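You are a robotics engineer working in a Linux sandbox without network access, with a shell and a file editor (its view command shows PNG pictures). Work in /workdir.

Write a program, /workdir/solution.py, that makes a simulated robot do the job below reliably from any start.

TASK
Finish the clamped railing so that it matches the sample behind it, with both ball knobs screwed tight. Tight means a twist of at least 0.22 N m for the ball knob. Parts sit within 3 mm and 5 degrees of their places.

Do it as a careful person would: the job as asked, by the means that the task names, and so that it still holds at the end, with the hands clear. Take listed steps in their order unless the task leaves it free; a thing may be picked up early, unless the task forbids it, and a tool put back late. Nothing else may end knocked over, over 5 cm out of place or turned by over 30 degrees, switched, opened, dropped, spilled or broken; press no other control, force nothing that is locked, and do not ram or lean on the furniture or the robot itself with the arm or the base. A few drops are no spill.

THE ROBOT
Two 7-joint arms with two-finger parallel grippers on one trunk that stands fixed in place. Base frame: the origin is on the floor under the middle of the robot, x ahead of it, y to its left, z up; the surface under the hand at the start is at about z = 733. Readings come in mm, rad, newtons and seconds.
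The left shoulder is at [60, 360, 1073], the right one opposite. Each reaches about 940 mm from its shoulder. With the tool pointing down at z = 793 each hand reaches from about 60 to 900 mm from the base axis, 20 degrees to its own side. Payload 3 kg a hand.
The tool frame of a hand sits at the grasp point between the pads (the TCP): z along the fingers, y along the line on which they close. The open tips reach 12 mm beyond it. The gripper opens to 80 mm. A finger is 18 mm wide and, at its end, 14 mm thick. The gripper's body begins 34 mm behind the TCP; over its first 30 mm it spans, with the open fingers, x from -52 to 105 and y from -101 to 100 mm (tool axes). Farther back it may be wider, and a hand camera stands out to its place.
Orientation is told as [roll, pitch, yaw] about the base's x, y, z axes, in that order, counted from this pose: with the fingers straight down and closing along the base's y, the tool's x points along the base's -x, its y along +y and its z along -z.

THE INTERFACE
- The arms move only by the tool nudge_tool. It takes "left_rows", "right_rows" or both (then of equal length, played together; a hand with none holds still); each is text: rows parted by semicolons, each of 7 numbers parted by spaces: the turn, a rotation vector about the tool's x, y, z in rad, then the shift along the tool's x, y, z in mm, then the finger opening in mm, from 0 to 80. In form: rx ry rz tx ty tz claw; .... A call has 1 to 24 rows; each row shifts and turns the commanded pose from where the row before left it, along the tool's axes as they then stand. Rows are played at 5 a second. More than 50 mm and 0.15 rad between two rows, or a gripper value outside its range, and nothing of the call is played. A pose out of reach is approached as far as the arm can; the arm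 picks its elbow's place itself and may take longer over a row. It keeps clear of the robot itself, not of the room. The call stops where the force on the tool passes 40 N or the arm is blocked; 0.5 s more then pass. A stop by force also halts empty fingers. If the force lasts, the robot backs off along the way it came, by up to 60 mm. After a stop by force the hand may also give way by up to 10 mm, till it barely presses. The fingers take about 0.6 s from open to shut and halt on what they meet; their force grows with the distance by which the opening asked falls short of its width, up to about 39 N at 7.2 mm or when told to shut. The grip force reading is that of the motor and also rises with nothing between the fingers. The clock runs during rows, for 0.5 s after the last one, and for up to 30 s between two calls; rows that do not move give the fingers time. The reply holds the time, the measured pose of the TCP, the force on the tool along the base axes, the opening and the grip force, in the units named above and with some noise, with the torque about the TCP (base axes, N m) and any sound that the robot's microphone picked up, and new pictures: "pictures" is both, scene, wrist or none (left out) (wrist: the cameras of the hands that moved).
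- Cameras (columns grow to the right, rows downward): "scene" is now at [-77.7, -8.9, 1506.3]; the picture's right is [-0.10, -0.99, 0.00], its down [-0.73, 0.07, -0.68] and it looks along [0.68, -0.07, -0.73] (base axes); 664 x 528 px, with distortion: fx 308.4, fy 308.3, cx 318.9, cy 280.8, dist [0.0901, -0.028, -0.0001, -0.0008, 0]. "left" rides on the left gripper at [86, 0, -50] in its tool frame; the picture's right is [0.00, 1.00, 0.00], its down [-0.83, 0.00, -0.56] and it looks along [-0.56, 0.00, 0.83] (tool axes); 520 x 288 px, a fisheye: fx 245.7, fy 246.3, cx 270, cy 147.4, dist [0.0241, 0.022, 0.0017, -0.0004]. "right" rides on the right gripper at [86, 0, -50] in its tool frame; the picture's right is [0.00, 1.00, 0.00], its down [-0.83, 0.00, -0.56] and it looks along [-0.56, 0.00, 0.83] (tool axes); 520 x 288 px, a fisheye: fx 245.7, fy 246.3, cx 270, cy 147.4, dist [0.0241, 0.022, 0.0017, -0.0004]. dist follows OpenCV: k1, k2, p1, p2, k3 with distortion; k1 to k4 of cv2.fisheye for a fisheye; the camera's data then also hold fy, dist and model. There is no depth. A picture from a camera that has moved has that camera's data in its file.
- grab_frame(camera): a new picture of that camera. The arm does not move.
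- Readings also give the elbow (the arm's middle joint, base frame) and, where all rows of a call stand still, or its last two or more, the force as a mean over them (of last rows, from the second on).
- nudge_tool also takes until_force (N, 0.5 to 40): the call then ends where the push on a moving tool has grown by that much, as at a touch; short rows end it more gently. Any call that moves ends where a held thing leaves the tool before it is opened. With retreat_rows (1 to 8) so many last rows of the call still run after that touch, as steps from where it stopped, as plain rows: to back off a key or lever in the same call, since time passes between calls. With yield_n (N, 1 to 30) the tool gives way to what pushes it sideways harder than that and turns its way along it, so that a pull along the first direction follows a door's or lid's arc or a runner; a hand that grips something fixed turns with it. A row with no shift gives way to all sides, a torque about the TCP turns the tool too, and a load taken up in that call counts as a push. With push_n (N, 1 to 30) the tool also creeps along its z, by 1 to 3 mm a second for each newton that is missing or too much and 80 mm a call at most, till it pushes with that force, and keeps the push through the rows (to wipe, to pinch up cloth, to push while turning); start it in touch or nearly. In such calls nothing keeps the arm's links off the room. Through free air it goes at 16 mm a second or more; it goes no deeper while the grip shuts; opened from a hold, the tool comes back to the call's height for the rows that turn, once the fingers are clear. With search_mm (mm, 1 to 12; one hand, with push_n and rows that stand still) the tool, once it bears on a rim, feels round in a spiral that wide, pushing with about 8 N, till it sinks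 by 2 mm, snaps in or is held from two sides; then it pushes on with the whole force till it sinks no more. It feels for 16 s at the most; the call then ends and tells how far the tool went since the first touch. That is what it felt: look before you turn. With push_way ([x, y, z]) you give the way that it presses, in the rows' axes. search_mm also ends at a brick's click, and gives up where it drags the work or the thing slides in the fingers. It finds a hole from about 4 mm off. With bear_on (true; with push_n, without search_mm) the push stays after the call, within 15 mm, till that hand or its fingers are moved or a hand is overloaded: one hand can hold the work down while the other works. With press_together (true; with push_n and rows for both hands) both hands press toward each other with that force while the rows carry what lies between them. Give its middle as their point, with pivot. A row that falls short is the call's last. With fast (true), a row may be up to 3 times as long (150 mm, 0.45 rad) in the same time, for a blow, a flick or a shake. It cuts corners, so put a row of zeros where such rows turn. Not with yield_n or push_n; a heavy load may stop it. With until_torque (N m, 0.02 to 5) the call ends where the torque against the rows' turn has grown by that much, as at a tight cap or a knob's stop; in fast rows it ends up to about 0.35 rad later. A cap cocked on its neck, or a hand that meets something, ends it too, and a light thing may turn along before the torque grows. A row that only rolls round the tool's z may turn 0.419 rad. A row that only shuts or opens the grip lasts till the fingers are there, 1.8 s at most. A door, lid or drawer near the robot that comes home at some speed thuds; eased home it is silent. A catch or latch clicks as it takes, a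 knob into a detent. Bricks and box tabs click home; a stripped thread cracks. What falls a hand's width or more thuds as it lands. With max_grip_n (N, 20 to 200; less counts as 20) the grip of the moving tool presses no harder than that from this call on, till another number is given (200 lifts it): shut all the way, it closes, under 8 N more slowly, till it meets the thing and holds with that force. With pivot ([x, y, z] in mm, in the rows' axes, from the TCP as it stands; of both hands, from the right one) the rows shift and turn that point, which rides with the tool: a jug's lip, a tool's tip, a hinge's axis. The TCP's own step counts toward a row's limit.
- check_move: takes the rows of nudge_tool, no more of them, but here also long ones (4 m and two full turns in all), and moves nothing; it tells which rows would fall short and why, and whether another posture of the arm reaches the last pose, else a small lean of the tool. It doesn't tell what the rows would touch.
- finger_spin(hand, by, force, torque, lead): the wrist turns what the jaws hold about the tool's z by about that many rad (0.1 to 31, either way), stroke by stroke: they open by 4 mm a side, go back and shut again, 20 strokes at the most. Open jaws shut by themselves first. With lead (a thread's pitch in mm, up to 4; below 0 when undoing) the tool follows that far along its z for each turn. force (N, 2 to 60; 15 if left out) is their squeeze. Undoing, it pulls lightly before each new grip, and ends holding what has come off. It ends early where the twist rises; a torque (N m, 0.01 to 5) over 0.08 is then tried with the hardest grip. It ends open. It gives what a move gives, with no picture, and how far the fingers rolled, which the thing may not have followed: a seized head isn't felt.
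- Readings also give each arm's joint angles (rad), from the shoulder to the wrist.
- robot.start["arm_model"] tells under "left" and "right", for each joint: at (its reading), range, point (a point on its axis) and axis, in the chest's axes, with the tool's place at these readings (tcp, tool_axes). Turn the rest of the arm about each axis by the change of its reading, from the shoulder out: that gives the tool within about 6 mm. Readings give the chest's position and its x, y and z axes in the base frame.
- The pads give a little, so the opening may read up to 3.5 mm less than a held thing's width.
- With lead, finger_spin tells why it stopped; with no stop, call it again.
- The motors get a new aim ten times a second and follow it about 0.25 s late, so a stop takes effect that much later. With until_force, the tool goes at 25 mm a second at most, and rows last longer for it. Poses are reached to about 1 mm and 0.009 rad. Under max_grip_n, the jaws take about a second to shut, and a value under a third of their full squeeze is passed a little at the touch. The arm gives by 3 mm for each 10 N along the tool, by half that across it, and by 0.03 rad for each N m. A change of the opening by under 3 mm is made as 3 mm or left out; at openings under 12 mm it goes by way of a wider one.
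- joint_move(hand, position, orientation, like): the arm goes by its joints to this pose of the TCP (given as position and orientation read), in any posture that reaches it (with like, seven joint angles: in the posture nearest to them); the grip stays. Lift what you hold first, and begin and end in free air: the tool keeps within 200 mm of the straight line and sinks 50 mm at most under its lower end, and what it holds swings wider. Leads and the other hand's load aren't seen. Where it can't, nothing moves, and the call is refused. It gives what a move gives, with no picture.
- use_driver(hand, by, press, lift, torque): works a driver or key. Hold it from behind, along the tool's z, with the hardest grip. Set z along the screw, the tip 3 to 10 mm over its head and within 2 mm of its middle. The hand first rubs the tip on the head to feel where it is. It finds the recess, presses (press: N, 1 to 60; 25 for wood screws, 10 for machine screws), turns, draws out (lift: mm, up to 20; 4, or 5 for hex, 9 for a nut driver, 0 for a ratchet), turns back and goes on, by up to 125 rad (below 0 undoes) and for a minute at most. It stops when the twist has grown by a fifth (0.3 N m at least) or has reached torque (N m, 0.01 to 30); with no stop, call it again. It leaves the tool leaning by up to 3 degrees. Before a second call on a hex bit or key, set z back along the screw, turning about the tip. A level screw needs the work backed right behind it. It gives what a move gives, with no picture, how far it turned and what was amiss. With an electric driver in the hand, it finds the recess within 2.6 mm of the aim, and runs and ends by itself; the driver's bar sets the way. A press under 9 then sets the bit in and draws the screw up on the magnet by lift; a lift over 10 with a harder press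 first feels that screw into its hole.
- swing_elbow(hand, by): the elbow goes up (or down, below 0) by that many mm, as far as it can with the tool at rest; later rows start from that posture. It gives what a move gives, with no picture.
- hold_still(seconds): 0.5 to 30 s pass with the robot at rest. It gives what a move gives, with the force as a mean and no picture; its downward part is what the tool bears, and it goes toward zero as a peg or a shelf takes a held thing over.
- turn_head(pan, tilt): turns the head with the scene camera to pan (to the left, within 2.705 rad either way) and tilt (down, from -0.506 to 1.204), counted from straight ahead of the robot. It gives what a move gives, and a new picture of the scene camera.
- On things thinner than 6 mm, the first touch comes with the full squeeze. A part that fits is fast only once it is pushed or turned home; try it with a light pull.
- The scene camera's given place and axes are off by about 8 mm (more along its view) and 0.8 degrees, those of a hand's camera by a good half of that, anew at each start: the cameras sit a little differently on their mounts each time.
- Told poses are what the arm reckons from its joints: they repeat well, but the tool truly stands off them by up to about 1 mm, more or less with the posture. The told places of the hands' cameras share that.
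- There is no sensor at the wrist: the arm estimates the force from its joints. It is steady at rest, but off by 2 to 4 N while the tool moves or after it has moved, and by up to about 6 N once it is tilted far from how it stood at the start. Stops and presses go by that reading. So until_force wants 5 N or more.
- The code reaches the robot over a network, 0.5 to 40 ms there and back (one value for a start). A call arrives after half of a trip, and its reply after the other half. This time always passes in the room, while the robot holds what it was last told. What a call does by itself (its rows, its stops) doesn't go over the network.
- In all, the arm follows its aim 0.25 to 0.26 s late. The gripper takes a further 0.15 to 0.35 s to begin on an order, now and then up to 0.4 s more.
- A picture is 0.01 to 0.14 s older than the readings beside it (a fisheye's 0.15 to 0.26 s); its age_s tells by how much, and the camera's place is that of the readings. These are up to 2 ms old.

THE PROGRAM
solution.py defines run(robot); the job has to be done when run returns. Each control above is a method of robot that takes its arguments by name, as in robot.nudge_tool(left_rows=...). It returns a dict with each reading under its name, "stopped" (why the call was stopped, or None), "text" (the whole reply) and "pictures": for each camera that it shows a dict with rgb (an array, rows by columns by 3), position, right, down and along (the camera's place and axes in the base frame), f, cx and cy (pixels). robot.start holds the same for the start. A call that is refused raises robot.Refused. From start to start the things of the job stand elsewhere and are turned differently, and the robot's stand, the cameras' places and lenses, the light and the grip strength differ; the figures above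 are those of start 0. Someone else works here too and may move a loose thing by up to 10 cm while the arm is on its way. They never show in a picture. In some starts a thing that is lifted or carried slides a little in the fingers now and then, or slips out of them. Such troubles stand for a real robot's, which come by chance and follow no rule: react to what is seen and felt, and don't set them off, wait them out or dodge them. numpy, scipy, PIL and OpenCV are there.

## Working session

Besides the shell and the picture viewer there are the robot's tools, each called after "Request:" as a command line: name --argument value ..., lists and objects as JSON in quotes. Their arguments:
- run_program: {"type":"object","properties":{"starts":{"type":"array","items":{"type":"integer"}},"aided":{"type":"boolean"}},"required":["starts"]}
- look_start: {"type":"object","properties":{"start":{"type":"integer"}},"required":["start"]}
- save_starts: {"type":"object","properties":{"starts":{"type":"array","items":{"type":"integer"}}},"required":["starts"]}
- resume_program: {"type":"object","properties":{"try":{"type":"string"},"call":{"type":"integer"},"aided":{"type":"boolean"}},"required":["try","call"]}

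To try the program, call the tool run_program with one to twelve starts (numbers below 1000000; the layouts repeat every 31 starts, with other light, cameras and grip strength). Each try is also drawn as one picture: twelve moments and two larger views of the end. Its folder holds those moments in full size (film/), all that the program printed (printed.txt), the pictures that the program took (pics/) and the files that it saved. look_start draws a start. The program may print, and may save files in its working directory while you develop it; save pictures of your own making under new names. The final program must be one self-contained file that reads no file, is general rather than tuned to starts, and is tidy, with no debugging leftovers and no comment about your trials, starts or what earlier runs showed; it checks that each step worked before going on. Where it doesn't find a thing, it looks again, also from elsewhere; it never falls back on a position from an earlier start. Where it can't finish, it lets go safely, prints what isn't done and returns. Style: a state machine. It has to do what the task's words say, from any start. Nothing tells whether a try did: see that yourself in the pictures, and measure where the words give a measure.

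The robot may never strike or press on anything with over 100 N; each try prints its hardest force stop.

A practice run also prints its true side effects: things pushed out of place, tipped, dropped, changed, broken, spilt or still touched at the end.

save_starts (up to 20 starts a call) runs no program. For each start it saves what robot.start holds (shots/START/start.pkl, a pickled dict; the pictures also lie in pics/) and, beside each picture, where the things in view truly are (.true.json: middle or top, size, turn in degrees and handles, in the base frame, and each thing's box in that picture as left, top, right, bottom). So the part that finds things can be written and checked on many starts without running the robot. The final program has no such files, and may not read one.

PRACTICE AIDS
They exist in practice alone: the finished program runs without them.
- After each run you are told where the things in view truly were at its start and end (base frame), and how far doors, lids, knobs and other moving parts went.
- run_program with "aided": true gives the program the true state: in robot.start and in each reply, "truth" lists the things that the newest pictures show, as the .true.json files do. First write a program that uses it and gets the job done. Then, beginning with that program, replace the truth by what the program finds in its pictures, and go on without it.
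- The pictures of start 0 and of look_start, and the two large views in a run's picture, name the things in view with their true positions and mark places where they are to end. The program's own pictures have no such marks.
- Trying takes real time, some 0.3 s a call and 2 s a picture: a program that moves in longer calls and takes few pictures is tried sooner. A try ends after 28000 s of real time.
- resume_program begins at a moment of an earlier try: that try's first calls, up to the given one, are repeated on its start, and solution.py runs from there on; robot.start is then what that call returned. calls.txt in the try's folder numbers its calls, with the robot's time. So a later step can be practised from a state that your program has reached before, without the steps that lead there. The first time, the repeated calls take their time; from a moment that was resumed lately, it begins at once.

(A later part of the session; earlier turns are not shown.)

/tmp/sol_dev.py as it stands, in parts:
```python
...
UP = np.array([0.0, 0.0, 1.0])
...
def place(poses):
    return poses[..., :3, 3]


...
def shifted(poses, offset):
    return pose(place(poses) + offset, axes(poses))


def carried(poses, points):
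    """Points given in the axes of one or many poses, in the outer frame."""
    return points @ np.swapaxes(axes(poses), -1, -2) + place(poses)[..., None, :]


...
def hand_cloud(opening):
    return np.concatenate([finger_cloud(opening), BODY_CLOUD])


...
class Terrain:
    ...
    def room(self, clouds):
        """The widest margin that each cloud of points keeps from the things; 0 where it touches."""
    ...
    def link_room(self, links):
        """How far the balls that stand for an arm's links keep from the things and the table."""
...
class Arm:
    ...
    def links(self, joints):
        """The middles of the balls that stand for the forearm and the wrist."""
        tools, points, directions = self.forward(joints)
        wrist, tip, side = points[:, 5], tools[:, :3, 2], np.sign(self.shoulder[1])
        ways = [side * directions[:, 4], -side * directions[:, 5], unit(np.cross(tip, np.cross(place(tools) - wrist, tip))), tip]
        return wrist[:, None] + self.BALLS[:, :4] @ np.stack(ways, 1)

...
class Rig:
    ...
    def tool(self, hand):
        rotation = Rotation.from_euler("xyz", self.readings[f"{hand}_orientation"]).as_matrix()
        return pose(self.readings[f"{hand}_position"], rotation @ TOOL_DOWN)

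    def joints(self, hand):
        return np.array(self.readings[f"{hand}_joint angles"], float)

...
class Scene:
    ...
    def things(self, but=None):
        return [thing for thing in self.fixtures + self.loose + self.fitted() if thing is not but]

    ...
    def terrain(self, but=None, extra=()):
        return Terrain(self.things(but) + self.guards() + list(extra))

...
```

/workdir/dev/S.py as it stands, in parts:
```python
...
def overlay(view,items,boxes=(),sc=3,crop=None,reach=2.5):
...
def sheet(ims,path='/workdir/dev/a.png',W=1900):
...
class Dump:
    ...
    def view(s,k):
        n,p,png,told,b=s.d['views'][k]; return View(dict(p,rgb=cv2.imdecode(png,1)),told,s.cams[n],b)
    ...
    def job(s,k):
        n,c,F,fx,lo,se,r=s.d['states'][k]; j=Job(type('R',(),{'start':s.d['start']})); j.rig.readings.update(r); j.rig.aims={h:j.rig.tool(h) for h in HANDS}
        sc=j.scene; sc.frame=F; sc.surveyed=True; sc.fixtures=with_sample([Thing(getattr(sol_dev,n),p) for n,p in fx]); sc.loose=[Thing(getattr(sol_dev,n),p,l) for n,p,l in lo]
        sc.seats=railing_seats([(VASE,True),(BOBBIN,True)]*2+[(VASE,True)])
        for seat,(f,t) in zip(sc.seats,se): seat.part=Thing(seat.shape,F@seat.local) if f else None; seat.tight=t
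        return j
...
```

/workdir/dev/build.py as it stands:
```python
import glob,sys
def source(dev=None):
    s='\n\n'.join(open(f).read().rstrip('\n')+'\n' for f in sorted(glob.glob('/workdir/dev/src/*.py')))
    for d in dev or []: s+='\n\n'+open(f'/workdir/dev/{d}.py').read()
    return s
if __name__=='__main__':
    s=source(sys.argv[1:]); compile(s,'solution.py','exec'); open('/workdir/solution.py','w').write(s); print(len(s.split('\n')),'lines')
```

```bash
cd /workdir; cat dev/src/04*; cat dev/lg.sh dev/tail_log.py dev/S.py dev/t19.py 2>/dev/null || ls dev
```

```text
# ---------------------------------------------------------------- finding things

def tint_at(views, points, colour):
    """How much some points show a colour, in each view; and in which views they can be seen."""
    shown, seen = [], []
    for view in views:
        pixels, inside = view.project(points)
        shown.append(view.sample(pixels, view.tinted(colour)))
        seen.append(inside)
    return np.array(shown), np.array(seen)


def distinct_best(poses, scores, count, apart):
    best = []
    for k in np.argsort(-scores)[:4000]:
        if all(np.linalg.norm(place(poses[k]) - place(other)) > apart for other in best):
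            best.append(poses[k])
        if len(best) == count:
            break
    return best


def likely_poses(views, poses, inside, outside, colour, count):
    """The poses at which some points of a thing show its colour most, and points beside it least."""
    shown, seen = tint_at(views, carried(poses, np.concatenate([inside, outside])), colour)
    mean = (shown * seen).sum(0) / (seen.sum(0) + 0.2)
    return distinct_best(poses, mean[:, :len(inside)].mean(1) - mean[:, len(inside):].mean(1), count, 25)


def crosswise_poses(xs, ys, height):
    x, y, yaw = grid(xs, ys, np.radians(np.arange(60, 121, 6))).T
    return pose(np.stack([x, y, 0 * x + height], 1), yawed(yaw))


FRAME_INSIDE = np.concatenate([grid(np.arange(-140, 141, 56), [0], [-8]), grid([-POST_X, POST_X], [0], [30, 80, 130])])
FRAME_OUTSIDE = np.concatenate([grid([-215, -140, 140, 215], [0], [70, 125]), grid([-120, 0, 120], [45], [-FRAME_FOOT])])


def find_frame(view):
    """The frame's pose in a picture of the whole table, or None."""
    height = TABLE + FRAME_FOOT
    poses = crosswise_poses(np.arange(500, 900, 12), np.arange(-600, 601, 12), height)
    fits = [fit_shape(FRAME, guess, [view], [], level_prior(height), (20, 14, 9, 6))
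            for guess in likely_poses([view], poses, FRAME_INSIDE, FRAME_OUTSIDE, "brown", 5)]
    best = max(fits, key=lambda fit: fit.support)
    return best.pose if best.support > 0.55 and best.count > 100 else None


def find_sample(views, frame):
    """The pose of the finished railing that stands behind the frame, or None."""
    height = TABLE + SAMPLE_FOOT
    x, y, _ = place(frame)
    poses = crosswise_poses(x + np.arange(130, 450, 12), y + np.arange(-350, 351, 12), height)
    inside = np.concatenate([FRAME_INSIDE, grid(np.arange(-160, 161, 64), [0], [163]), grid([-POST_X, POST_X], [0], [204])])
    outside = np.concatenate([grid([-222, -145, 145, 222], [0], [80, 115]), grid([-120, 0, 120], [0], [205])])
    fits = [fit_shape(SAMPLE, guess, views, [Thing(FRAME, frame)], level_prior(height, give=2), (18, 12, 7, 4))
            for guess in likely_poses(views[:1], poses, inside, outside, "brown", 3)]
    best = max(fits, key=lambda fit: fit.support)
    return best.pose if best.support > 0.45 else None


def read_sample(views, sample, boxes):
    """The shape of the sample's baluster in each slot and whether its foot is down; None if unclear."""
    def share(points, colour):
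        shown, seen = tint_at(views, points, colour)
        weights = np.array([inside * ~hidden(view.eye, points, joined(boxes, view.robot_boxes)) / view.mm_per_pixel(points) ** 2
                            * (abs(unit(view.eye - points[0]) @ sample[:3, 0]) < 0.6) for view, inside in zip(views, seen)])
        return (shown * weights).sum() / weights.sum() if weights.sum() > 0.2 else np.nan

    pattern = []
    for x in SLOT_X:
        middle = carried(sample, grid([x], [0], np.arange(40, 101, 10)))
        brown, teal = share(middle, "brown"), share(middle, "teal")
        low, high = (share(carried(sample, grid([x - 12.5, x + 12.5], [0], 75 + s + np.arange(-8, 9, 4))), "brown") for s in (-31, 31))
        if teal > brown + 0.3:
            pattern.append((BOBBIN, True))
        elif brown > teal + 0.3 and abs(low - high) > 0.2:
            pattern.append((VASE, low > high))
        else:
            return None
    return pattern


def settle(shape, guess, views, others, reaches=(12, 7, 4, 2.5)):
    """Fits a loose part: as resting on the table, unless its edges show that it is propped up or tilted."""
    free = fit_shape(shape, guess, views, others, near_prior(guess, 15, 0.3), reaches)
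    if shape in LYING and abs(guess[2, 2]) < 0.7:
        height, rise = LYING[shape]
    else:
        height, rise = STANDING.get(shape, guess[2, 3] - TABLE), 1
    level = fit_shape(shape, guess if free.support < 0.6 else free.pose, views, others, level_prior(TABLE + height, rise), reaches[1:])
    return level if level.count >= 0.93 * free.count else free


class TableMap:
    """The colours that some views show just above the table, without the things already known."""
    CELL, HEIGHT = 3.0, TABLE + 16

    def __init__(self, views, centre, known):
        self.views, self.corner = views, centre[:2] - [450, 660]
        self.size = (290, 440)
        points = grid(*[self.corner[k] + self.CELL * np.arange(self.size[k]) for k in (0, 1)], [self.HEIGHT])
        self.points = points.reshape(*self.size, 3)
        self.tints, self.weights = {colour: [] for colour in CHROMA}, []
        for view in views:
            pixels, seen = view.project(self.points)
            for colour, maps in self.tints.items():
                maps.append(view.sample(pixels, view.tinted(colour)))
            steepness = unit(view.eye - self.points)[..., 2]
            self.weights.append((seen * ramp(steepness, 0.2, 0.7) / view.mm_per_pixel(self.points)).astype(np.float32))
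            self.blank(view, self.weights[-1], carried(view.robot_boxes[0], view.robot_boxes[1][:, None] * grid(*[(-1, 1)] * 3)))
        for thing in known:
            self.explain(thing)

    def blank(self, view, weights, pieces):
        eye = view.eye
        for corners in pieces:
            if corners[:, 2].min() < eye[2] - 10:
                stretch = (eye[2] - self.HEIGHT) / np.maximum(eye[2] - corners[:, 2:], 10)
                cells = (eye[:2] + (corners[:, :2] - eye[:2]) * stretch - self.corner) / self.CELL
                hull = cv2.convexHull(np.round(cells[:, ::-1]).astype(np.int32))
                cv2.fillConvexPoly(weights, hull, 0)
                cv2.polylines(weights, [hull], True, 0, 2)

    def explain(self, thing):
        for view, weights in zip(self.views, self.weights):
            self.blank(view, weights, [carried(thing.pose, piece.corners) for piece in thing.shape.pieces])

    def evidence(self, colour):
        """From -1 where the views deny a thing of this colour to 1 where they all show one; 0 if unseen."""
        total = sum(self.weights)
        shown = sum(w * t for w, t in zip(self.weights, self.tints[colour]))
        return (2 * shown / (shown + 2.5 * (total - shown) + 1e-6) - 1) * total / (total + 0.05)

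    def guesses(self, shape, colour, lying, count):
        """The resting poses at which a shape covers most of a colour and has least of it round it."""
        evidence, best, best_yaw = self.evidence(colour), np.full(self.size, -np.inf), np.zeros(self.size)
        radius = int(np.abs(shape.skin).max() / self.CELL) + 6
        yaws = [0] if shape is KNOB else np.radians(np.arange(0, 360, 6) if shape is VASE else np.arange(0, 180, 4))
        for yaw in yaws:
            body, at = np.zeros((2 * radius + 1,) * 2, np.float32), resting(shape, 0, 0, yaw, lying)
            for piece in shape.pieces:
                if piece.colour == colour:
                    cells = carried(at, piece.corners)[:, 1::-1] / self.CELL + radius
                    cv2.fillConvexPoly(body, cv2.convexHull(np.round(cells).astype(np.int32)), 1)
            ring = cv2.dilate(body, np.ones((9, 9))) - cv2.dilate(body, np.ones((3, 3)))
            score = cv2.filter2D(evidence, -1, body / body.sum() - 0.5 * ring / ring.sum(), borderType=cv2.BORDER_CONSTANT)
            best_yaw[score > best], best = yaw, np.maximum(best, score)
        near = np.flatnonzero(best > 0.15)
        if not len(near):
            return []
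        x, y, _ = self.points.reshape(-1, 3)[near].T
        return distinct_best(resting(shape, x, y, best_yaw.ravel()[near], lying), best.ravel()[near], count, 30)

    def standing_guesses(self, colour, height, count, known):
        """Places where a baluster of this colour may stand with its middle at a height."""
        feet = self.points[::2, ::2] * [1, 1, 0] + height * UP
        shown, seen = tint_at(self.views, feet[:, :, None] + grid([0], [0], [-55, -22, 0, 22, 65]), colour)
        score = ((shown * seen).sum(0) / (seen.sum(0) + 0.5)).mean(-1)
        score -= 1.5 * cv2.GaussianBlur(score, (0, 0), 6)
        boxes, halves = solids(known)
        taken = (np.abs(carried(inverse(boxes), feet.reshape(-1, 3))) < halves[:, None] + 15).all(-1).any(0)
        return distinct_best(pose(feet.reshape(-1, 3)), np.where(taken, -1, score.ravel()), count, 30)


def overlaps(shape, at, things):
    """Whether the core of a part at this pose would lie inside other things."""
    boxes, halves = solids(things)
    inner = carried(inverse(boxes), carried(at, place(shape.middles)))
    return (np.abs(inner) < halves[:, None] - 3).all(-1).any(0).mean() > 0.2


def trusted(fit):
    return fit.support > 0.55 and fit.count >= 25


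def guesses_for(shape, table, known):
    """Poses at which to try a shape, in each way in which it can rest."""
    colour = shape.pieces[-1].colour
    guesses = table.guesses(shape, colour, shape in (VASE, BOBBIN), 3)
    if shape is BOBBIN:
        return table.standing_guesses(colour, TABLE + STANDING[BOBBIN], 3, known) + guesses
    if shape is VASE:
        return guesses + [pose(place(g), yawed(np.pi) @ axes(g)) for g in guesses]
    if shape is KNOB:
        return guesses + [resting(KNOB, *place(g)[:2], yaw, True) for g in guesses[:2] for yaw in np.arange(6) * np.pi / 3]
    return guesses


def nearest_views(views, position, count=7):
    return sorted(views, key=lambda view: np.linalg.norm(view.eye - position) + 1e4 * (not view.project(position)[1]))[:count]


def find_parts(views, frame, known, wanted):
    """Finds things of the wanted shapes on the table, the plainest first."""
    table, found, wanted = TableMap(views, place(frame), known), [], list(wanted)
    for least, shape in itertools.product((0.75, 0.55, 0.55), (BOBBIN, LONG_RACK, SHORT_RACK, RAIL, KNOB, VASE)):
        while shape in wanted:
            fits = []
            for guess in guesses_for(shape, table, known + found):
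                fit = settle(shape, guess, nearest_views(views, place(guess)), known + found)
                if trusted(fit) and fit.support > least and not overlaps(shape, fit.pose, known + found):
                    fits.append(fit)
                    if shape is not VASE or fit.support > 0.85:
                        break
            if not fits:
                break
            found.append(Thing(shape, max(fits, key=lambda fit: fit.support).pose))
            table.explain(found[-1])
            wanted.remove(shape)
    return found
# lg.sh run fromcall tocall
awk -v a=$2 -v b=$3 '{match($0,/c[0-9]+\]/); c=substr($0,RSTART+1,RLENGTH-2)+0; if($0~/ fitted /){if(c==last)next; last=c}; if(c>=a&&c<=b)print}' /workdir/runs/$1/log.txt | grep -v ' anchor ' | sed 's/stopped in row//; s/the force on the tool.*got/FORCE/; s/; the commanded pose is now the measured one//; s/   */ /g; s/nudge_tool //; s/it sank and bears again, or is held from two sides/SANK/; s/ (left hand)//; s/ (right hand)//' | cut -c1-${4:-170}
import pickle as _pk, time as _tm
np.set_printoptions(suppress=True,linewidth=200,precision=1)
_LOG=[]; _V=[]; _J={}
def _log(*a):
    t=_J['job'].rig.readings.get('time_s',0) if 'job' in _J else 0
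    with open('log.txt','a') as f: f.write(f"[{t:.0f}s c{_J.get('calls',0)}] "+' '.join(str(x) for x in a)+'\n')
def _gs(h): return f"{h.hand[0]}({h.grip.along},{np.degrees(h.grip.pitch):.0f},t{np.degrees(np.arcsin(h.tool[2,1])):.0f})o{h.opening:.0f}s{h.score:.1f}"
_NAMES={FRAME:'FRAME',SAMPLE:'SAMPLE',VASE:'VASE',BOBBIN:'BOBBIN',KNOB:'KNOB',RAIL:'RAIL',LONG_RACK:'LONG_RACK',SHORT_RACK:'SHORT_RACK'}
_call=Rig.call
def _call2(self,control,**a):
    _J['calls']=_J.get('calls',0)+1
    r=_call(self,control,**a)
    if r.get('stopped') or control=='finger_spin' or r.get('sound') or r.get('sounds'):
        h=a.get('hand') or ('left' if 'left_rows' in a else 'right')
        _log('   ',control,h,{k:v for k,v in a.items() if 'rows' not in k and k!='hand'},'->',r.get('stopped'),np.array(r[h+'_position']),'F',np.array(r[h+'_contact_force']),'w',r[h+'_gripper_width'],r.get('fingers rolled',''),r.get('sound',''),r.get('sounds',''))
    return r
Rig.call=_call2
_view=Rig.view
def _view2(self,name,picture):
    v=_view(self,name,picture); v.index=len(_V)
    _V.append((name,{k:x for k,x in picture.items() if k!='rgb'},cv2.imencode('.png',np.asarray(picture['rgb']))[1],v.told,v.robot_boxes)); return v
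Rig.view=_view2
_FITS=[]
_fit=fit_shape
def fit_shape(shape,guess,views,boxes,prior,*a,**k):
    f=_fit(shape,guess,views,boxes,prior,*a,**k)
    import sys; who=sys._getframe(1).f_code.co_name
    if who in('refit','fitted','confirm','anchor','calibrate'):
        _FITS.append((_NAMES[shape],guess,f.pose,[v.index for v in views],[(_NAMES[t.shape],t.pose) for t in boxes]))
        _log(f'      fit#{len(_FITS)-1}',who,_NAMES[shape],[v.index for v in views],f'sup {f.support:.2f} n {f.count} err {f.error:.1f} moved',place(f.pose)-place(guess),f'{apart(shape,f.pose,guess):.1f}')
    return f
_gone=Scene.gone
def _gone2(self,thing,views):
    g=_gone(self,thing,views)
    if g: _FITS.append((_NAMES[thing.shape],thing.pose,thing.pose,[v.index for v in views],[(_NAMES[t.shape],t.pose) for t in self.things(thing)])); _log(f'      GONE fit#{len(_FITS)-1}',thing.shape.name,place(thing.pose),[v.index for v in views])
    return g
Scene.gone=_gone2
_glide=Rig.glide
def _glide2(self,hand,goal,*a,**k):
    import sys; r=_glide(self,hand,goal,*a,**k)
    if sys._getframe(1).f_code.co_name=='shove': _log('      glide',place(goal),'at',place(self.tool(hand)),'F',self.force(hand))
    return r
Rig.glide=_glide2
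_lower=Job.lower
def _lower2(self,*a):
    r=_lower(self,*a); _log('    lower ->',round(r,1)); return r
Job.lower=_lower2
def run(robot):
    job=_J['job']=Job(robot); state=job.study; states=[]
    try:
        while state:
            n=state.__name__; st=job.step; t0=_tm.process_time()
            _log(n.upper(),*((st.part.shape.name,place(st.part.pose),_gs(st.hold),'seat' if st.seat else '',(st.stroke[-1],st.shift) if st.stroke is not None else '') if st and n in('pick','shove','fit','lay_down') else ()))
            sc=job.scene; states.append((n,_J.get('calls',0),sc.frame,[(_NAMES[t.shape],t.pose) for t in sc.fixtures],[(_NAMES[t.shape],t.pose,t.laid) for t in sc.loose],[(s.part is not None,s.tight) for s in sc.seats],{k:x for k,x in job.rig.readings.items() if k not in('pictures','text')}))
            try: state=state()
            except Setback as e: _log('SETBACK',e); state=job.recover(e)
            if _tm.process_time()-t0>15: _log(f'    cpu {_tm.process_time()-t0:.0f}')
    finally:
        _pk.dump({'views':_V,'fits':_FITS,'states':states,'cams':{n:(c.white,c.offset) for n,c in job.rig.cameras.items()},'start':robot.start},open('dump.pkl','wb'))
import sys,pickle,json,time,glob; sys.path.insert(0,'/workdir/dev')
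import build
import os
open(f'/tmp/sol_dev{os.getpid()}','w').write(build.source()); os.replace(f'/tmp/sol_dev{os.getpid()}','/tmp/sol_dev.py'); sys.dont_write_bytecode=True; sys.path.insert(0,'/tmp')
from sol_dev import *
import sol_dev
np.set_printoptions(suppress=True,linewidth=200,precision=2)
NOBOX=solids([])
def overlay(view,items,boxes=(),sc=3,crop=None,reach=2.5):
    im=np.clip(view.rgb*150,0,255); im=(255*(im/255)**0.75).astype(np.uint8)[...,::-1]
    im=cv2.resize(im,None,fx=sc,fy=sc,interpolation=cv2.INTER_CUBIC); allp=[]
    for shape,at in items:
        e=find_edges(view,shape,at,boxes,reach)
        if not len(e.points): continue
        px=view.project(carried(at,e.points))[0]; allp.append(px)
        for p,t,w,d in zip(px,e.targets,e.weights,e.due):
            cv2.circle(im,tuple(((p+.5)*sc).astype(int)),1,(0,255,0) if w>.3 else (0,0,255) if d else (255,128,0),-1)
            if w>.3: cv2.line(im,tuple(((p+.5)*sc).astype(int)),tuple(((t+.5)*sc).astype(int)),(0,255,255),1)
    if crop is not None and allp:
        p=np.concatenate(allp); a=np.maximum(p.min(0)-crop,0)*sc; b=(p.max(0)+crop)*sc; im=im[int(a[1]):int(b[1]),int(a[0]):int(b[0])]
    return im[::-1,::-1].copy() if view.fisheye else im
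def sheet(ims,path='/workdir/dev/a.png',W=1900):
    rows=[];cur=[];w=0
    for i in ims:
        if cur and w+i.shape[1]>W: rows.append(cur);cur=[];w=0
        cur.append(i); w+=i.shape[1]+4
    rows.append(cur); out=[]
    for r in rows:
        H=max(i.shape[0] for i in r); x=np.hstack([cv2.copyMakeBorder(i,0,H-i.shape[0]+4,0,4,0) for i in r]); out.append(x)
    Wm=max(o.shape[1] for o in out); cv2.imwrite(path,np.vstack([cv2.copyMakeBorder(o,0,0,0,Wm-o.shape[1],0) for o in out]))
def true_thing(t):
    n=t['name']; c=np.array(t['centre'],float); yaw=np.radians(t['yaw']); tilt=np.radians(t['tilt'])
    if n=='top rail': return Thing(RAIL,pose(c,yawed(yaw)))
    R=yawed(yaw)@turn([tilt,0,0])
    if n.startswith('ball'): return Thing(KNOB,pose(c+4*R[:,2],R))
    return Thing(VASE if n.startswith('brown') else BOBBIN,pose(c,R))
def start(s): return pickle.load(open(f'/workdir/shots/{s}/start.pkl','rb'))
def arms_of(st):
    chest=pose(st['chest position'],np.array(st['chest axes']).T)
    return {h:Arm(st['arm_model'][h],chest) for h in HANDS}
def truth(s):
    d={}
    for c in('scene','left','right'):
        for t in json.load(open(f'/workdir/shots/{s}/pics/000_{c}.true.json'))['things']: d[tuple(t['centre'])]=t
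    ts=list(d.values()); te=sorted([x['centre'] for x in ts if x['name'].startswith('teal')])
    x0,y0=te[0][0]+30,te[0][1]+310
    F=pose([x0,y0,769],yawed(np.pi/2))
    parts=[true_thing(t) for t in ts if t['name'].split()[0] in('brown','teal','top','ball')]
    fixed=[Thing(FRAME,F),Thing(LONG_RACK,pose([x0,y0+310,743])),Thing(SHORT_RACK,pose([x0+5,y0-310,743])),Thing(SAMPLE,pose([x0+260,y0,827],yawed(np.pi/2)))]
    return F,parts,fixed
def load_views(s):
    f=sorted(glob.glob(f'/workdir/runs/*_start{s}/views.pkl'))[-1]; d=pickle.load(open(f,'rb'))
    class R: start=d['start']
    rig=Rig(R); out=[]
    for t,n,p,b,r in d['views']: rig.readings.update(r); out.append((t,n,rig.view(n,p),r))
    return rig,out
def found(s):
    return [Thing(getattr(sol_dev,n),p) for n,p in pickle.load(open(f'/tmp/found{s}.pkl','rb'))]
def gs(h): return f"{h.hand[0]}({h.grip.along},{np.degrees(h.grip.pitch):.0f},t{np.degrees(np.arcsin(h.tool[2,1])):.0f})o{h.opening:.0f}s{h.score:.1f}"
def with_sample(th):
    sm=[t for t in th if t.shape is SAMPLE]
    if sm and not any(t.shape is VASE and np.linalg.norm(place(t.pose)-place(sm[0].pose))<200 and upright(t.pose) and t.pose[2,3]>880 for t in th):
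        th=th+[Thing(sh,sm[0].pose@pose([x,0,75])) for x,sh in zip(SLOT_X,[VASE,BOBBIN,VASE,BOBBIN,VASE])]
    return th
def things_of(b):
    if isinstance(b,list): return [Thing(getattr(sol_dev,n),p) for n,p in b]
    P,H=b; out=[]; i=0
    while i<len(H):
        if np.allclose(H[i],VASE.halves[0],atol=.3):
            sh=VASE if H[i+2,2]>25 else BOBBIN; n=8 if sh is VASE else 9
        else:
            sh=next(sh for sh in(FRAME,SAMPLE,KNOB,RAIL,LONG_RACK,SHORT_RACK) if len(H)-i>=len(sh.halves) and np.allclose(H[i:i+len(sh.halves)],sh.halves,atol=1)); n=len(sh.halves)
        out.append(Thing(sh,P[i]@inverse(sh.middles[0]))); i+=n
    return with_sample(out)
class Dump:
    def __init__(s,run):
        f=sorted(glob.glob(f'/workdir/runs/*{run}/dump.pkl'))[-1]; s.d=pickle.load(open(f,'rb')); s.cams={}
        for n,(w,o) in s.d['cams'].items(): c=s.cams[n]=Camera(np.ones(6),w); c.adjust(o)
    def view(s,k):
        n,p,png,told,b=s.d['views'][k]; return View(dict(p,rgb=cv2.imdecode(png,1)),told,s.cams[n],b)
    def fit(s,k):
        n,g,p,vs,b=s.d['fits'][k]; b=things_of(b); return getattr(sol_dev,n),g,p,[s.view(i) for i in vs],b
    def show(s,*ks,sc=1.8,crop=None,guess=False):
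        ims=[]
        for k in ks:
            sh,g,p,vs,b=s.fit(k); ims+=[overlay(v,[(sh,g if guess else p)],b,sc=sc,crop=crop) for v in vs]
        sheet(ims)
    def job(s,k):
        n,c,F,fx,lo,se,r=s.d['states'][k]; j=Job(type('R',(),{'start':s.d['start']})); j.rig.readings.update(r); j.rig.aims={h:j.rig.tool(h) for h in HANDS}
        sc=j.scene; sc.frame=F; sc.surveyed=True; sc.fixtures=with_sample([Thing(getattr(sol_dev,n),p) for n,p in fx]); sc.loose=[Thing(getattr(sol_dev,n),p,l) for n,p,l in lo]
        sc.seats=railing_seats([(VASE,True),(BOBBIN,True)]*2+[(VASE,True)])
        for seat,(f,t) in zip(sc.seats,se): seat.part=Thing(seat.shape,F@seat.local) if f else None; seat.tight=t
        return j
def offline_job(s):
    j=Job(type('R',(),{'start':start(s)})); th=found(s); sc=j.scene; sc.frame=th[0].pose; sc.surveyed=True
    sc.fixtures=[t for t in th if t.shape in(FRAME,SAMPLE,LONG_RACK,SHORT_RACK)]; sc.loose=[t for t in th if t not in sc.fixtures]; sc.fixtures=with_sample(sc.fixtures)
    sc.seats=railing_seats([(VASE,True),(BOBBIN,True)]*2+[(VASE,True)]); return j
def teleport(j,h,tool,q=None):
    r=j.rig; q=r.arms[h].solve(tool[None])[0][0] if q is None else q
    r.readings.update({h+'_position':place(tool),h+'_orientation':Rotation.from_matrix(axes(tool)@TOOL_DOWN).as_euler('xyz'),h+'_joint angles':q}); r.aims[h]=tool
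from S import *
# usage: t19.py scale run:fit[g] ...
ims=[]; Ds={}
for a in sys.argv[2:]:
    r,ks=a.split(':'); D=Dump(r)
    for k in ks.split(','):
        if k[0]=='v': ims.append(overlay(D.view(int(k[1:])),[],sc=float(sys.argv[1]))); continue
        sh,g,p,vs,b=D.fit(int(k.rstrip('gl')))
        for v in (vs[-1:] if 'l' in k else vs):
            im=overlay(v,[(sh,g if 'g' in k else p)],b,sc=float(sys.argv[1])); cv2.putText(im,f'{r} {k}',(5,18),0,.6,(255,255,0),2); ims.append(im)
sheet(ims)
```

```bash
cd /workdir/dev; bash lg.sh 021_start25 45 100 150 | head -70; echo ======; grep -n "did not come up" ../runs/021_start14/log.txt
```

```text
[108s c45] fit#2 refit RAIL [20, 21] sup 0.97 n 178 err 2.1 moved [-0.3 -0.1 0. ] 0.4
[118s c51] fit#3 fitted RAIL [22] sup 1.00 n 5 err 1.5 moved [-0.3 0. 0.6] 2.5
[118s c51] CARRY
[122s c52] LAY_DOWN top rail [698.4 -34.5 840.5] r(0,0,t-0)o71s2.4 
[122s c53] fit#4 fitted RAIL [23] sup 1.00 n 28 err 1.5 moved [ 0.1 -0. 0. ] 1.2
[125s c55] right {'until_force': 8} -> 8: FORCE [530.2 59.7 747.8] F [-0.8 1.8 -2.9] w 45.9 
[125s c55] lower -> 0.2
[131s c59] fit#5 refit RAIL [24] sup 0.99 n 125 err 2.9 moved [0.4 0.8 0.1] 1.3
[131s c59] CHOOSE
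[136s c61] cpu 26
[136s c61] SHOVE brown baluster [855.4 -21.7 748.1] r(71,-14,t2)o0s0.4 (array([ -4.2, -72.9, 0. ]), array([-10.1, -71.5, 0. ]))
[167s c63] fit#6 refit VASE [26] sup 0.83 n 120 err 0.8 moved [ 0.1 0.2 -0.1] 0.4
[171s c65] fit#7 refit VASE [26, 27] sup 0.85 n 192 err 0.6 moved [-0. 0. 0.2] 0.4
[174s c67] glide [842.2 -89.4 777.5] at [843.1 -89.7 778.1] F [-0.2 1. 1. ]
[176s c68] right {'until_force': 8} -> 8: FORCE [843.2 -89. 773.5] F [0.2 0.2 1.4] w 0.0 
[176s c68] glide [842.2 -89.4 765.5] at [843.2 -89. 773.5] F [0.2 0.2 1.4]
[183s c70] glide [ 837.6 -158.1 778.5] at [ 836.9 -157.8 776.9] F [ 3.4 9.4 -3. ]
[184s c71] right {'until_force': 20} -> 2: FORCE [ 837.3 -157.4 783.5] F [-0.1 2.1 0.9] w 0.0 
[184s c71] glide [ 837.6 -158.1 862.9] at [ 837.3 -157.4 783.5] F [-0.1 2.1 0.9]
[184s c72] fit#8 refit VASE [28] sup 0.15 n 10 err 2.1 moved [ 6.5 22.5 -0.1] 24.1
[184s c72] fit#9 refit VASE [28] sup 0.45 n 26 err 2.6 moved [-5.9 -7.8 0.1] 17.6
[184s c72] fit#10 refit VASE [28] sup 0.70 n 46 err 2.4 moved [ -1.6 -18.1 -0.1] 20.4
[184s c72] CHOOSE
[185s c73] right {} -> 3: the force on the tool passed its limit at 69 N (the readings are from after the stop) [ 837.8 -157.5 816.7] F [0. 1.6 0.8] w
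[185s c73] SETBACK the right hand did not get there: 3: the force on the tool passed its limit at 69 N (the readings are from after the stop)
[185s c73] BACK_OFF
[194s c77] SURVEY
[230s c95] CHOOSE
[230s c96] cpu 35
[230s c96] SHOVE brown baluster [852. -46.7 748.9] r(71,29,t-2)o0s-0.5 (array([ -9.1, -71.4, 0. ]), array([ -9.1, -71.4, 0. ]))
[273s c99] fit#11 refit VASE [37] sup 0.71 n 89 err 0.7 moved [ 0.2 1.2 -0.2] 1.5
======
106:[484s c235] SETBACK the teal baluster did not come up: stopped in row 3 (right hand): the force on the tool passed its limit at 40 N (the readings are from after the stop); the commanded pose is now the measured one
```

```bash
cd /workdir; cat dev/src/05*; sed -n '/^def near_prior/,$p' dev/src/03*
```

```text
# ---------------------------------------------------------------- room to move in

LINK_GAP = 6.0


class Terrain:
    """The heights of things over the table, once for each of several margins round them."""
    MARGINS = np.array([1, 2.5, 4, 7, 12, 20, 35])
    CORNER, CELLS = np.array([200, -1000]), np.array([1000, 1900])

    def __init__(self, things):
        self.boxes = solids(things)
        self.heights = np.full((len(self.MARGINS), *self.CELLS), 15, np.uint16)
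        ring = yawed(np.linspace(0, 2 * np.pi, 16, endpoint=False))[:, :2, 0]
        corners = [carried(t.pose, piece.corners) for t in things for piece in t.shape.pieces]
        for points in sorted(corners, key=lambda c: c[:, 2].max()):
            foot = cv2.convexHull((points[:, :2] - self.CORNER).astype(np.float32))
            for margin, layer in zip(self.MARGINS, self.heights):
                wide = (foot + (margin - 0.5) * ring).reshape(-1, 2)[:, ::-1]
                height = 10 * max(points[:, 2].max() - TABLE + margin, 1.5)
                cv2.fillConvexPoly(layer, cv2.convexHull(np.round(wide * 8).astype(np.int32)), height, shift=3)

    def room(self, clouds):
        """The widest margin that each cloud of points keeps from the things; 0 where it touches."""
        cells = np.clip(np.round(clouds[..., :2] - self.CORNER).astype(np.int32), 0, self.CELLS - 1)
        index = (cells[..., 0] * self.CELLS[1] + cells[..., 1]).reshape(-1, clouds.shape[-2])
        heights = 10 * (clouds[..., 2] - TABLE).reshape(index.shape)
        room, left = np.zeros(len(index)), np.arange(len(index))
        for margin, layer in zip(self.MARGINS, self.heights):
            left = left[(heights[left] > layer.ravel()[index[left]]).all(1)]
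            room[left] = margin
        return room.reshape(clouds.shape[:-2])

    def link_room(self, links):
        """How far the balls that stand for an arm's links keep from the things and the table."""
        room = links[..., 2] - TABLE
        for box, half in zip(*self.boxes):
            if box[2, 3] + np.abs(box[2, :3]) @ half > links[..., 2].min(initial=np.inf) - 100:
                outside = np.maximum(np.abs((links - place(box)) @ axes(box)) - half, 0)
                room = np.minimum(room, np.linalg.norm(outside, axis=-1))
        return (room - Arm.BALLS[:, -1]).min(-1)


# ---------------------------------------------------------------- an arm

class Arm:
    """Predicts the postures that the arm takes when its tool is led along a path."""
    NEUTRAL = np.array([0, -0.2, 0, 2.2, 0, 1.15, 0])
    STRETCHED_ELBOW = 0.62
    # Offsets from the wrist toward the elbow, the bulge of the forearm, the tool's axis and its tip; radius.
    BALLS = np.array([(384, 0, 0, 0, 65), (300, 0, 0, 0, 62), (230, 0, 0, 0, 60), (170, 25, 0, 0, 58), (110, 65, 0, 0, 48),
                      (55, 82, 0, 0, 46), (0, 85, 0, 0, 54), (0, 40, 0, 0, 52), (0, 0, 0, 0, 52), (0, 0, 44, 0, 50),
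                      (0, 0, 88, -40, 48), (0, 0, 88, 10, 50), (0, 0, 88, 60, 48)])

    def __init__(self, model, chest):
        self.zero, self.limits = np.array(model["at"]), np.array(model["range"])
        self.limits[3, 0] = self.STRETCHED_ELBOW
        self.points = carried(chest, np.array(model["point"]))
        self.axes = unit(np.array(model["axis"]) @ axes(chest).T)
        self.tool = chest @ pose(model["tcp"], np.array(model["tool_axes"]).T)
        self.skews = np.cross(np.eye(3), self.axes[:, None])
        self.shoulder = self.points[0]
        self.neutral = np.append(self.NEUTRAL[:6], self.limits[6].mean())
        tool, _, joint_axes = self.forward(self.neutral[None])
        self.middle_yaw = np.arctan2(-tool[0, 1, 0], -tool[0, 0, 0])
        self.yaw_signs = np.sign(joint_axes[0, [0, 6], 2])

    def forward(self, joints):
        """Tool poses, and a point on and the direction of each joint's axis."""
        rotation, shift = np.tile(np.eye(3), (len(joints), 1, 1)), np.zeros((len(joints), 3))
        points, directions = np.empty((2, len(joints), 7, 3))
        angles = (joints - self.zero).T[:, :, None, None]
        for k, (skew, sine, cosine) in enumerate(zip(self.skews, np.sin(angles), np.cos(angles))):
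            points[:, k], directions[:, k] = rotation @ self.points[k] + shift, rotation @ self.axes[k]
            rotation = rotation @ (np.eye(3) + sine * skew + (1 - cosine) * (skew @ skew))
            shift = points[:, k] - rotation @ self.points[k]
        return pose(shift, rotation) @ self.tool, points, directions

    def approach(self, joints, goals, rounds):
        """Least joint motion toward the goal poses; also gives how far off they remain, in mm."""
        for _ in range(rounds):
            tools, points, directions = self.forward(joints)
            twist = np.cross(axes(tools), axes(goals), axis=1).sum(2) / 2
            error = np.concatenate([(place(goals) - place(tools)) / 1000, twist], 1)
            slopes = np.concatenate([np.cross(directions, place(tools)[:, None] - points) / 1000, directions], 2)
            damped = np.swapaxes(slopes, 1, 2) @ slopes + 2e-5 * np.eye(6)
            step = (slopes @ np.linalg.solve(damped, error[..., None]))[..., 0]
            joints = joints + step / np.maximum(1, np.abs(step).max(1, keepdims=True) / 0.35)
        return joints, np.linalg.norm(error * [1000, 1000, 1000, 200, 200, 200], axis=1)

    def slack(self, joints):
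        return np.minimum(joints - self.limits[:, 0], self.limits[:, 1] - joints).min(-1)

    def links(self, joints):
        """The middles of the balls that stand for the forearm and the wrist."""
        tools, points, directions = self.forward(joints)
        wrist, tip, side = points[:, 5], tools[:, :3, 2], np.sign(self.shoulder[1])
        ways = [side * directions[:, 4], -side * directions[:, 5], unit(np.cross(tip, np.cross(place(tools) - wrist, tip))), tip]
        return wrist[:, None] + self.BALLS[:, :4] @ np.stack(ways, 1)

    def bearing(self, positions):
        return np.arctan2(positions[..., 1] - self.shoulder[1], positions[..., 0] - self.shoulder[0])

    def course(self, tools):
        """Poses as position, lean from straight down, and yaw within the wrist's range."""
        lean = shortest_turn(-UP, tools[..., :3, 2])
        level = turn(-lean) @ axes(tools)
        middle = self.middle_yaw + self.bearing(place(tools))
        yaw = middle + wrapped(np.arctan2(-level[..., 1, 0], -level[..., 0, 0]) - middle)
        return np.concatenate([place(tools), lean[..., :2], yaw[..., None]], -1)

    def rough_yaw(self, joints, course):
        """The tool's yaw as the wrist's joints tell it, which says on which side of its range the wrist is."""
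        return self.middle_yaw + self.bearing(course) + self.yaw_signs[1] * (joints[6] - self.neutral[6] + joints[4])

    @staticmethod
    def poses(course):
        lean = np.concatenate([course[..., 3:5], 0 * course[..., :1]], -1)
        return pose(course[..., :3], turn(lean) @ yawed(course[..., 5]) @ TOOL_DOWN)

    def drawn_in(self, course, height):
        """About the same yaw with the tool straight down at an easy reach, where it can roll freely."""
        out = course[..., :2] - self.shoulder[:2]
        easy = course.copy()
        easy[..., :2] = self.shoulder[:2] + unit(out) * np.clip(np.linalg.norm(out, axis=-1, keepdims=True), 400, 620)
        middle = self.middle_yaw + self.bearing(course)
        easy[..., 2], easy[..., 3:5], easy[..., 5] = height, 0, np.clip(course[..., 5], middle - 2.6, middle + 2.6)
        return easy

    def solve(self, tools):
        """Postures for poses, as reached from the neutral one, and their slack (below 0: out of reach)."""
        goal = self.course(tools)
        easy, bearing = self.drawn_in(goal, 1000), self.bearing(goal)
        joints = np.tile(self.neutral, (len(goal), 1))
        joints[:, [0, 6]] += self.yaw_signs * np.stack([bearing, easy[:, 5] - bearing - self.middle_yaw], 1)
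        for share in np.linspace(0, 1, 7):
            joints, _ = self.approach(joints, self.poses(easy + share * (goal - easy)), 2)
        joints, miss = self.approach(joints, tools, 4)
        return joints, np.where(miss < 1, self.slack(joints), -1)

    def follow(self, joints, path):
        """The postures along a path, or None where the arm cannot keep to it."""
        least, postures = min(0.02, self.slack(joints) - 0.03), [joints[None]]
        for goal in path:
            posture, miss = self.approach(postures[-1], goal[None], 3)
            if miss[0] > 3 or self.slack(posture[0]) < least or np.abs(posture - postures[-1]).max() > 0.5:
                return None
            postures.append(posture)
        return np.concatenate(postures[1:])


def steps_along(corners, stride, twist):
    """A course through some corners, cut into steps of at most stride mm and twist rad."""
    steps = []
    for a, b in zip(corners, corners[1:]):
        spin = np.linalg.norm(b[3:5] - a[3:5]) + abs(b[5] - a[5])
        count = int(np.ceil(max(np.linalg.norm(b[:3] - a[:3]) / stride, spin / twist)))
        steps += [a + (b - a) * k / count for k in range(1, count + 1)]
    return np.array(steps or corners[-1:])


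def clear_of_arm(links, tools, other_arm):
    """Whether an arm's links and hand keep away from the points along the other arm."""
    own = np.concatenate([links, carried(tools, np.array([[0, -60, -60], [0, 60, -60], [60, 0, -40]]))], 1)
    return np.linalg.norm(own[:, :, None] - other_arm, axis=-1).min((1, 2)) > 170


def find_route(arm, joints, start, goal, cloud, terrain, other_arm, pace):
    """The shortest of some ways up, over and down that the arm can follow with room all round."""
    first, last = arm.course(start), arm.course(goal)
    first[5] += 2 * np.pi * np.round((arm.rough_yaw(joints, first) - first[5]) / (2 * np.pi))
    lowest = max(first[2], last[2])

    def raised(course, height):
        return np.concatenate([course[:2], [max(height, course[2])], course[3:]])

    ways = [[first, last]]
    for height in [lowest, lowest + 40] + [h for h in (920, 1000, 1070, 1130, 1200) if h > lowest + 60]:
        for up, down in itertools.product((height, first[2] + 40, 0), (height, last[2] + 40, 0)):
            ends = raised(first, min(up, height)), raised(last, min(down, height))
            easy = arm.drawn_in(first, height), arm.drawn_in(last, height)
            ways += [[first, ends[0], *middle, ends[1], last] for middle in ([], easy[:1], easy[1:], easy)]
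    distinct = {np.round(steps_along(way, 60, 0.3), 1).tobytes(): way for way in ways}
    fallback = None
    for way in sorted(distinct.values(), key=lambda way: len(steps_along(way, 20, 0.06))):
        fine = steps_along(way, 16, 0.08)
        passing = np.minimum(*(np.abs((fine - end) * [1, 1, 0, 200, 200, 200]).max(1) for end in (first, last)))
        clouds = carried(arm.poses(fine), cloud)
        room = np.minimum(terrain.room(clouds), clouds[..., 2].min(1) - TABLE)
        if (room < np.minimum(7, passing / 4 - 1)).any():
            continue
        roomy = (room >= np.minimum(20, passing / 4 - 1)).all()
        if fallback is not None and not roomy:
            continue
        path = arm.poses(steps_along(way, *pace))
        postures = arm.follow(joints, path)
        if postures is None:
            continue
        links = arm.links(postures)
        if (terrain.link_room(links) > LINK_GAP).all() and clear_of_arm(links, path, other_arm)[len(path) // 8:].all():
            if roomy:
                return path
            fallback = path
    return fallback
def near_prior(known, shift, twist):
    """A pose lies near a known one, by so many mm along and rad about its own axes."""
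    back = inverse(known)

    def prior(at):
        change = back @ at
        return np.concatenate([place(change) / shift, turn_vector(axes(change)) / twist])
    return prior


def grip_prior(tool, known, slide, swing):
    """A held part lies near a known pose, but for sliding between the pads and swinging about their axis."""
    def prior(at):
        change = inverse(tool) @ at @ inverse(known) @ tool
        return np.concatenate([place(change) / [slide, 0.7, slide], turn_vector(axes(change)) / [0.008, swing, 0.008]])
    return prior


def level_prior(height, axis_rise=1.0, give=0.7):
    """A thing rests with its origin at this height and its z axis rising by this sine."""
    def prior(at):
        lean = at[:2, 2] if axis_rise == 1 else [at[2, 2] - axis_rise]
        return np.append(np.divide(lean, 0.006 * give), (at[2, 3] - height) / give)
    return prior
```

```bash
cd /workdir/dev; export OMP_NUM_THREADS=1 OPENBLAS_NUM_THREADS=1; sed -n '68,74p' ../runs/021_start25/calls.txt | cut -c1-600; cat > t40.py <<'E'
from S import *
D=Dump('021_start25')
for i,s in enumerate(D.d['states'][:12]): print(i,s[0],s[1])
k=[i for i,s in enumerate(D.d['states']) if s[1]==72][0]
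j=D.job(k); T=j.rig.tool('right'); print(T, j.rig.joints('right')); print(j.scene.frame)
ter=j.scene.terrain()
for t in j.scene.things(): print(t.shape.name,place(t.pose))
for dz in (-10,0,20,40,60):
    P=carried(shifted(T,dz*UP),hand_cloud(0)); r=ter.room(P[:,None]); print(dz,r.min(),P[r==r.min()][:5],hand_cloud(0)[r==r.min()][:5])
print(ter.link_room(j.rig.arms['right'].links(j.rig.joints('right')[None])))
sheet([overlay(D.view(i),[],sc=1.6) for i in (27,28,29)])
E
python3 t40.py
```

```text
68 175.9 s nudge_tool
69 181.0 s nudge_tool
70 182.8 s nudge_tool
71 183.9 s nudge_tool
72 183.9 s grab_frame
73 185.2 s nudge_tool
74 187.3 s nudge_tool
0 study 0
1 choose 40
2 pick 41
3 carry 51
4 lay_down 52
5 choose 59
6 shove 61
7 choose 72
8 back_off 73
9 survey 77
10 choose 95
11 shove 96
[[  -0.92   -0.3     0.24  837.3 ]
 [  -0.29    0.95    0.1  -157.4 ]
 [  -0.26    0.02   -0.97  783.5 ]
 [   0.      0.      0.      1.  ]] [ 0.07  1.11  0.26  1.18 -0.29  0.63  0.07]
[[ -0.    -1.    -0.   790.57]
 [  1.    -0.    -0.   -99.81]
 [  0.    -0.     1.   768.68]
 [  0.     0.     0.     1.  ]]
frame [790.57 -99.81 768.68]
sample [968.22 -10.67 827.84]
brown baluster [ 971.07 -122.68  902.79]
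brown baluster [964.18 101.22 902.89]
brown baluster [967.63 -10.73 902.84]
teal baluster [969.35 -66.7  902.81]
teal baluster [965.9   45.25 902.87]
rack [770.39 210.13 743.17]
rack [ 796.04 -410.38  742.8 ]
teal baluster [ 830.8  -409.82  827.82]
teal baluster [ 760.71 -409.85  827.64]
ball knob [ 633.41 -490.54  760.47]
brown baluster [853.87 -39.68 748.15]
brown baluster [728.3  305.85 748.6 ]
brown baluster [613.18  11.06 748.26]
ball knob [ 578.08 -238.85  760.55]
top rail [530.74  60.55 745.65]
-10 7.0 [[ 827.37 -153.1   769.4 ]
 [ 825.26 -146.42  769.56]
 [ 826.61 -160.91  778.76]
 [ 826.61 -160.91  778.76]
 [ 824.2  -153.28  778.95]] [[ 9.   7.   2. ]
 [ 9.  14.   2. ]
 [ 9.5 -0.  -8. ]
 [ 9.5  0.  -8. ]
 [ 9.5  8.  -8. ]]
0 7.0 [[ 827.37 -153.1   779.4 ]
 [ 825.26 -146.42  779.56]
 [ 815.16 -260.16  870.97]
 [ 818.68 -258.79  860.59]] [[   9.      7.      2.  ]
 [   9.     14.      2.  ]
 [  27.1   -89.25 -100.  ]
 [  26.16  -89.25  -89.  ]]
20 7.0 [[ 815.16 -260.16  890.97]
 [ 818.68 -258.79  880.59]] [[  27.1   -89.25 -100.  ]
 [  26.16  -89.25  -89.  ]]
40 7.0 [[ 815.16 -260.16  910.97]
 [ 818.68 -258.79  900.59]] [[  27.1   -89.25 -100.  ]
 [  26.16  -89.25  -89.  ]]
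60 7.0 [[ 818.68 -258.79  920.59]] [[ 26.16 -89.25 -89.  ]]
[38.7]
```

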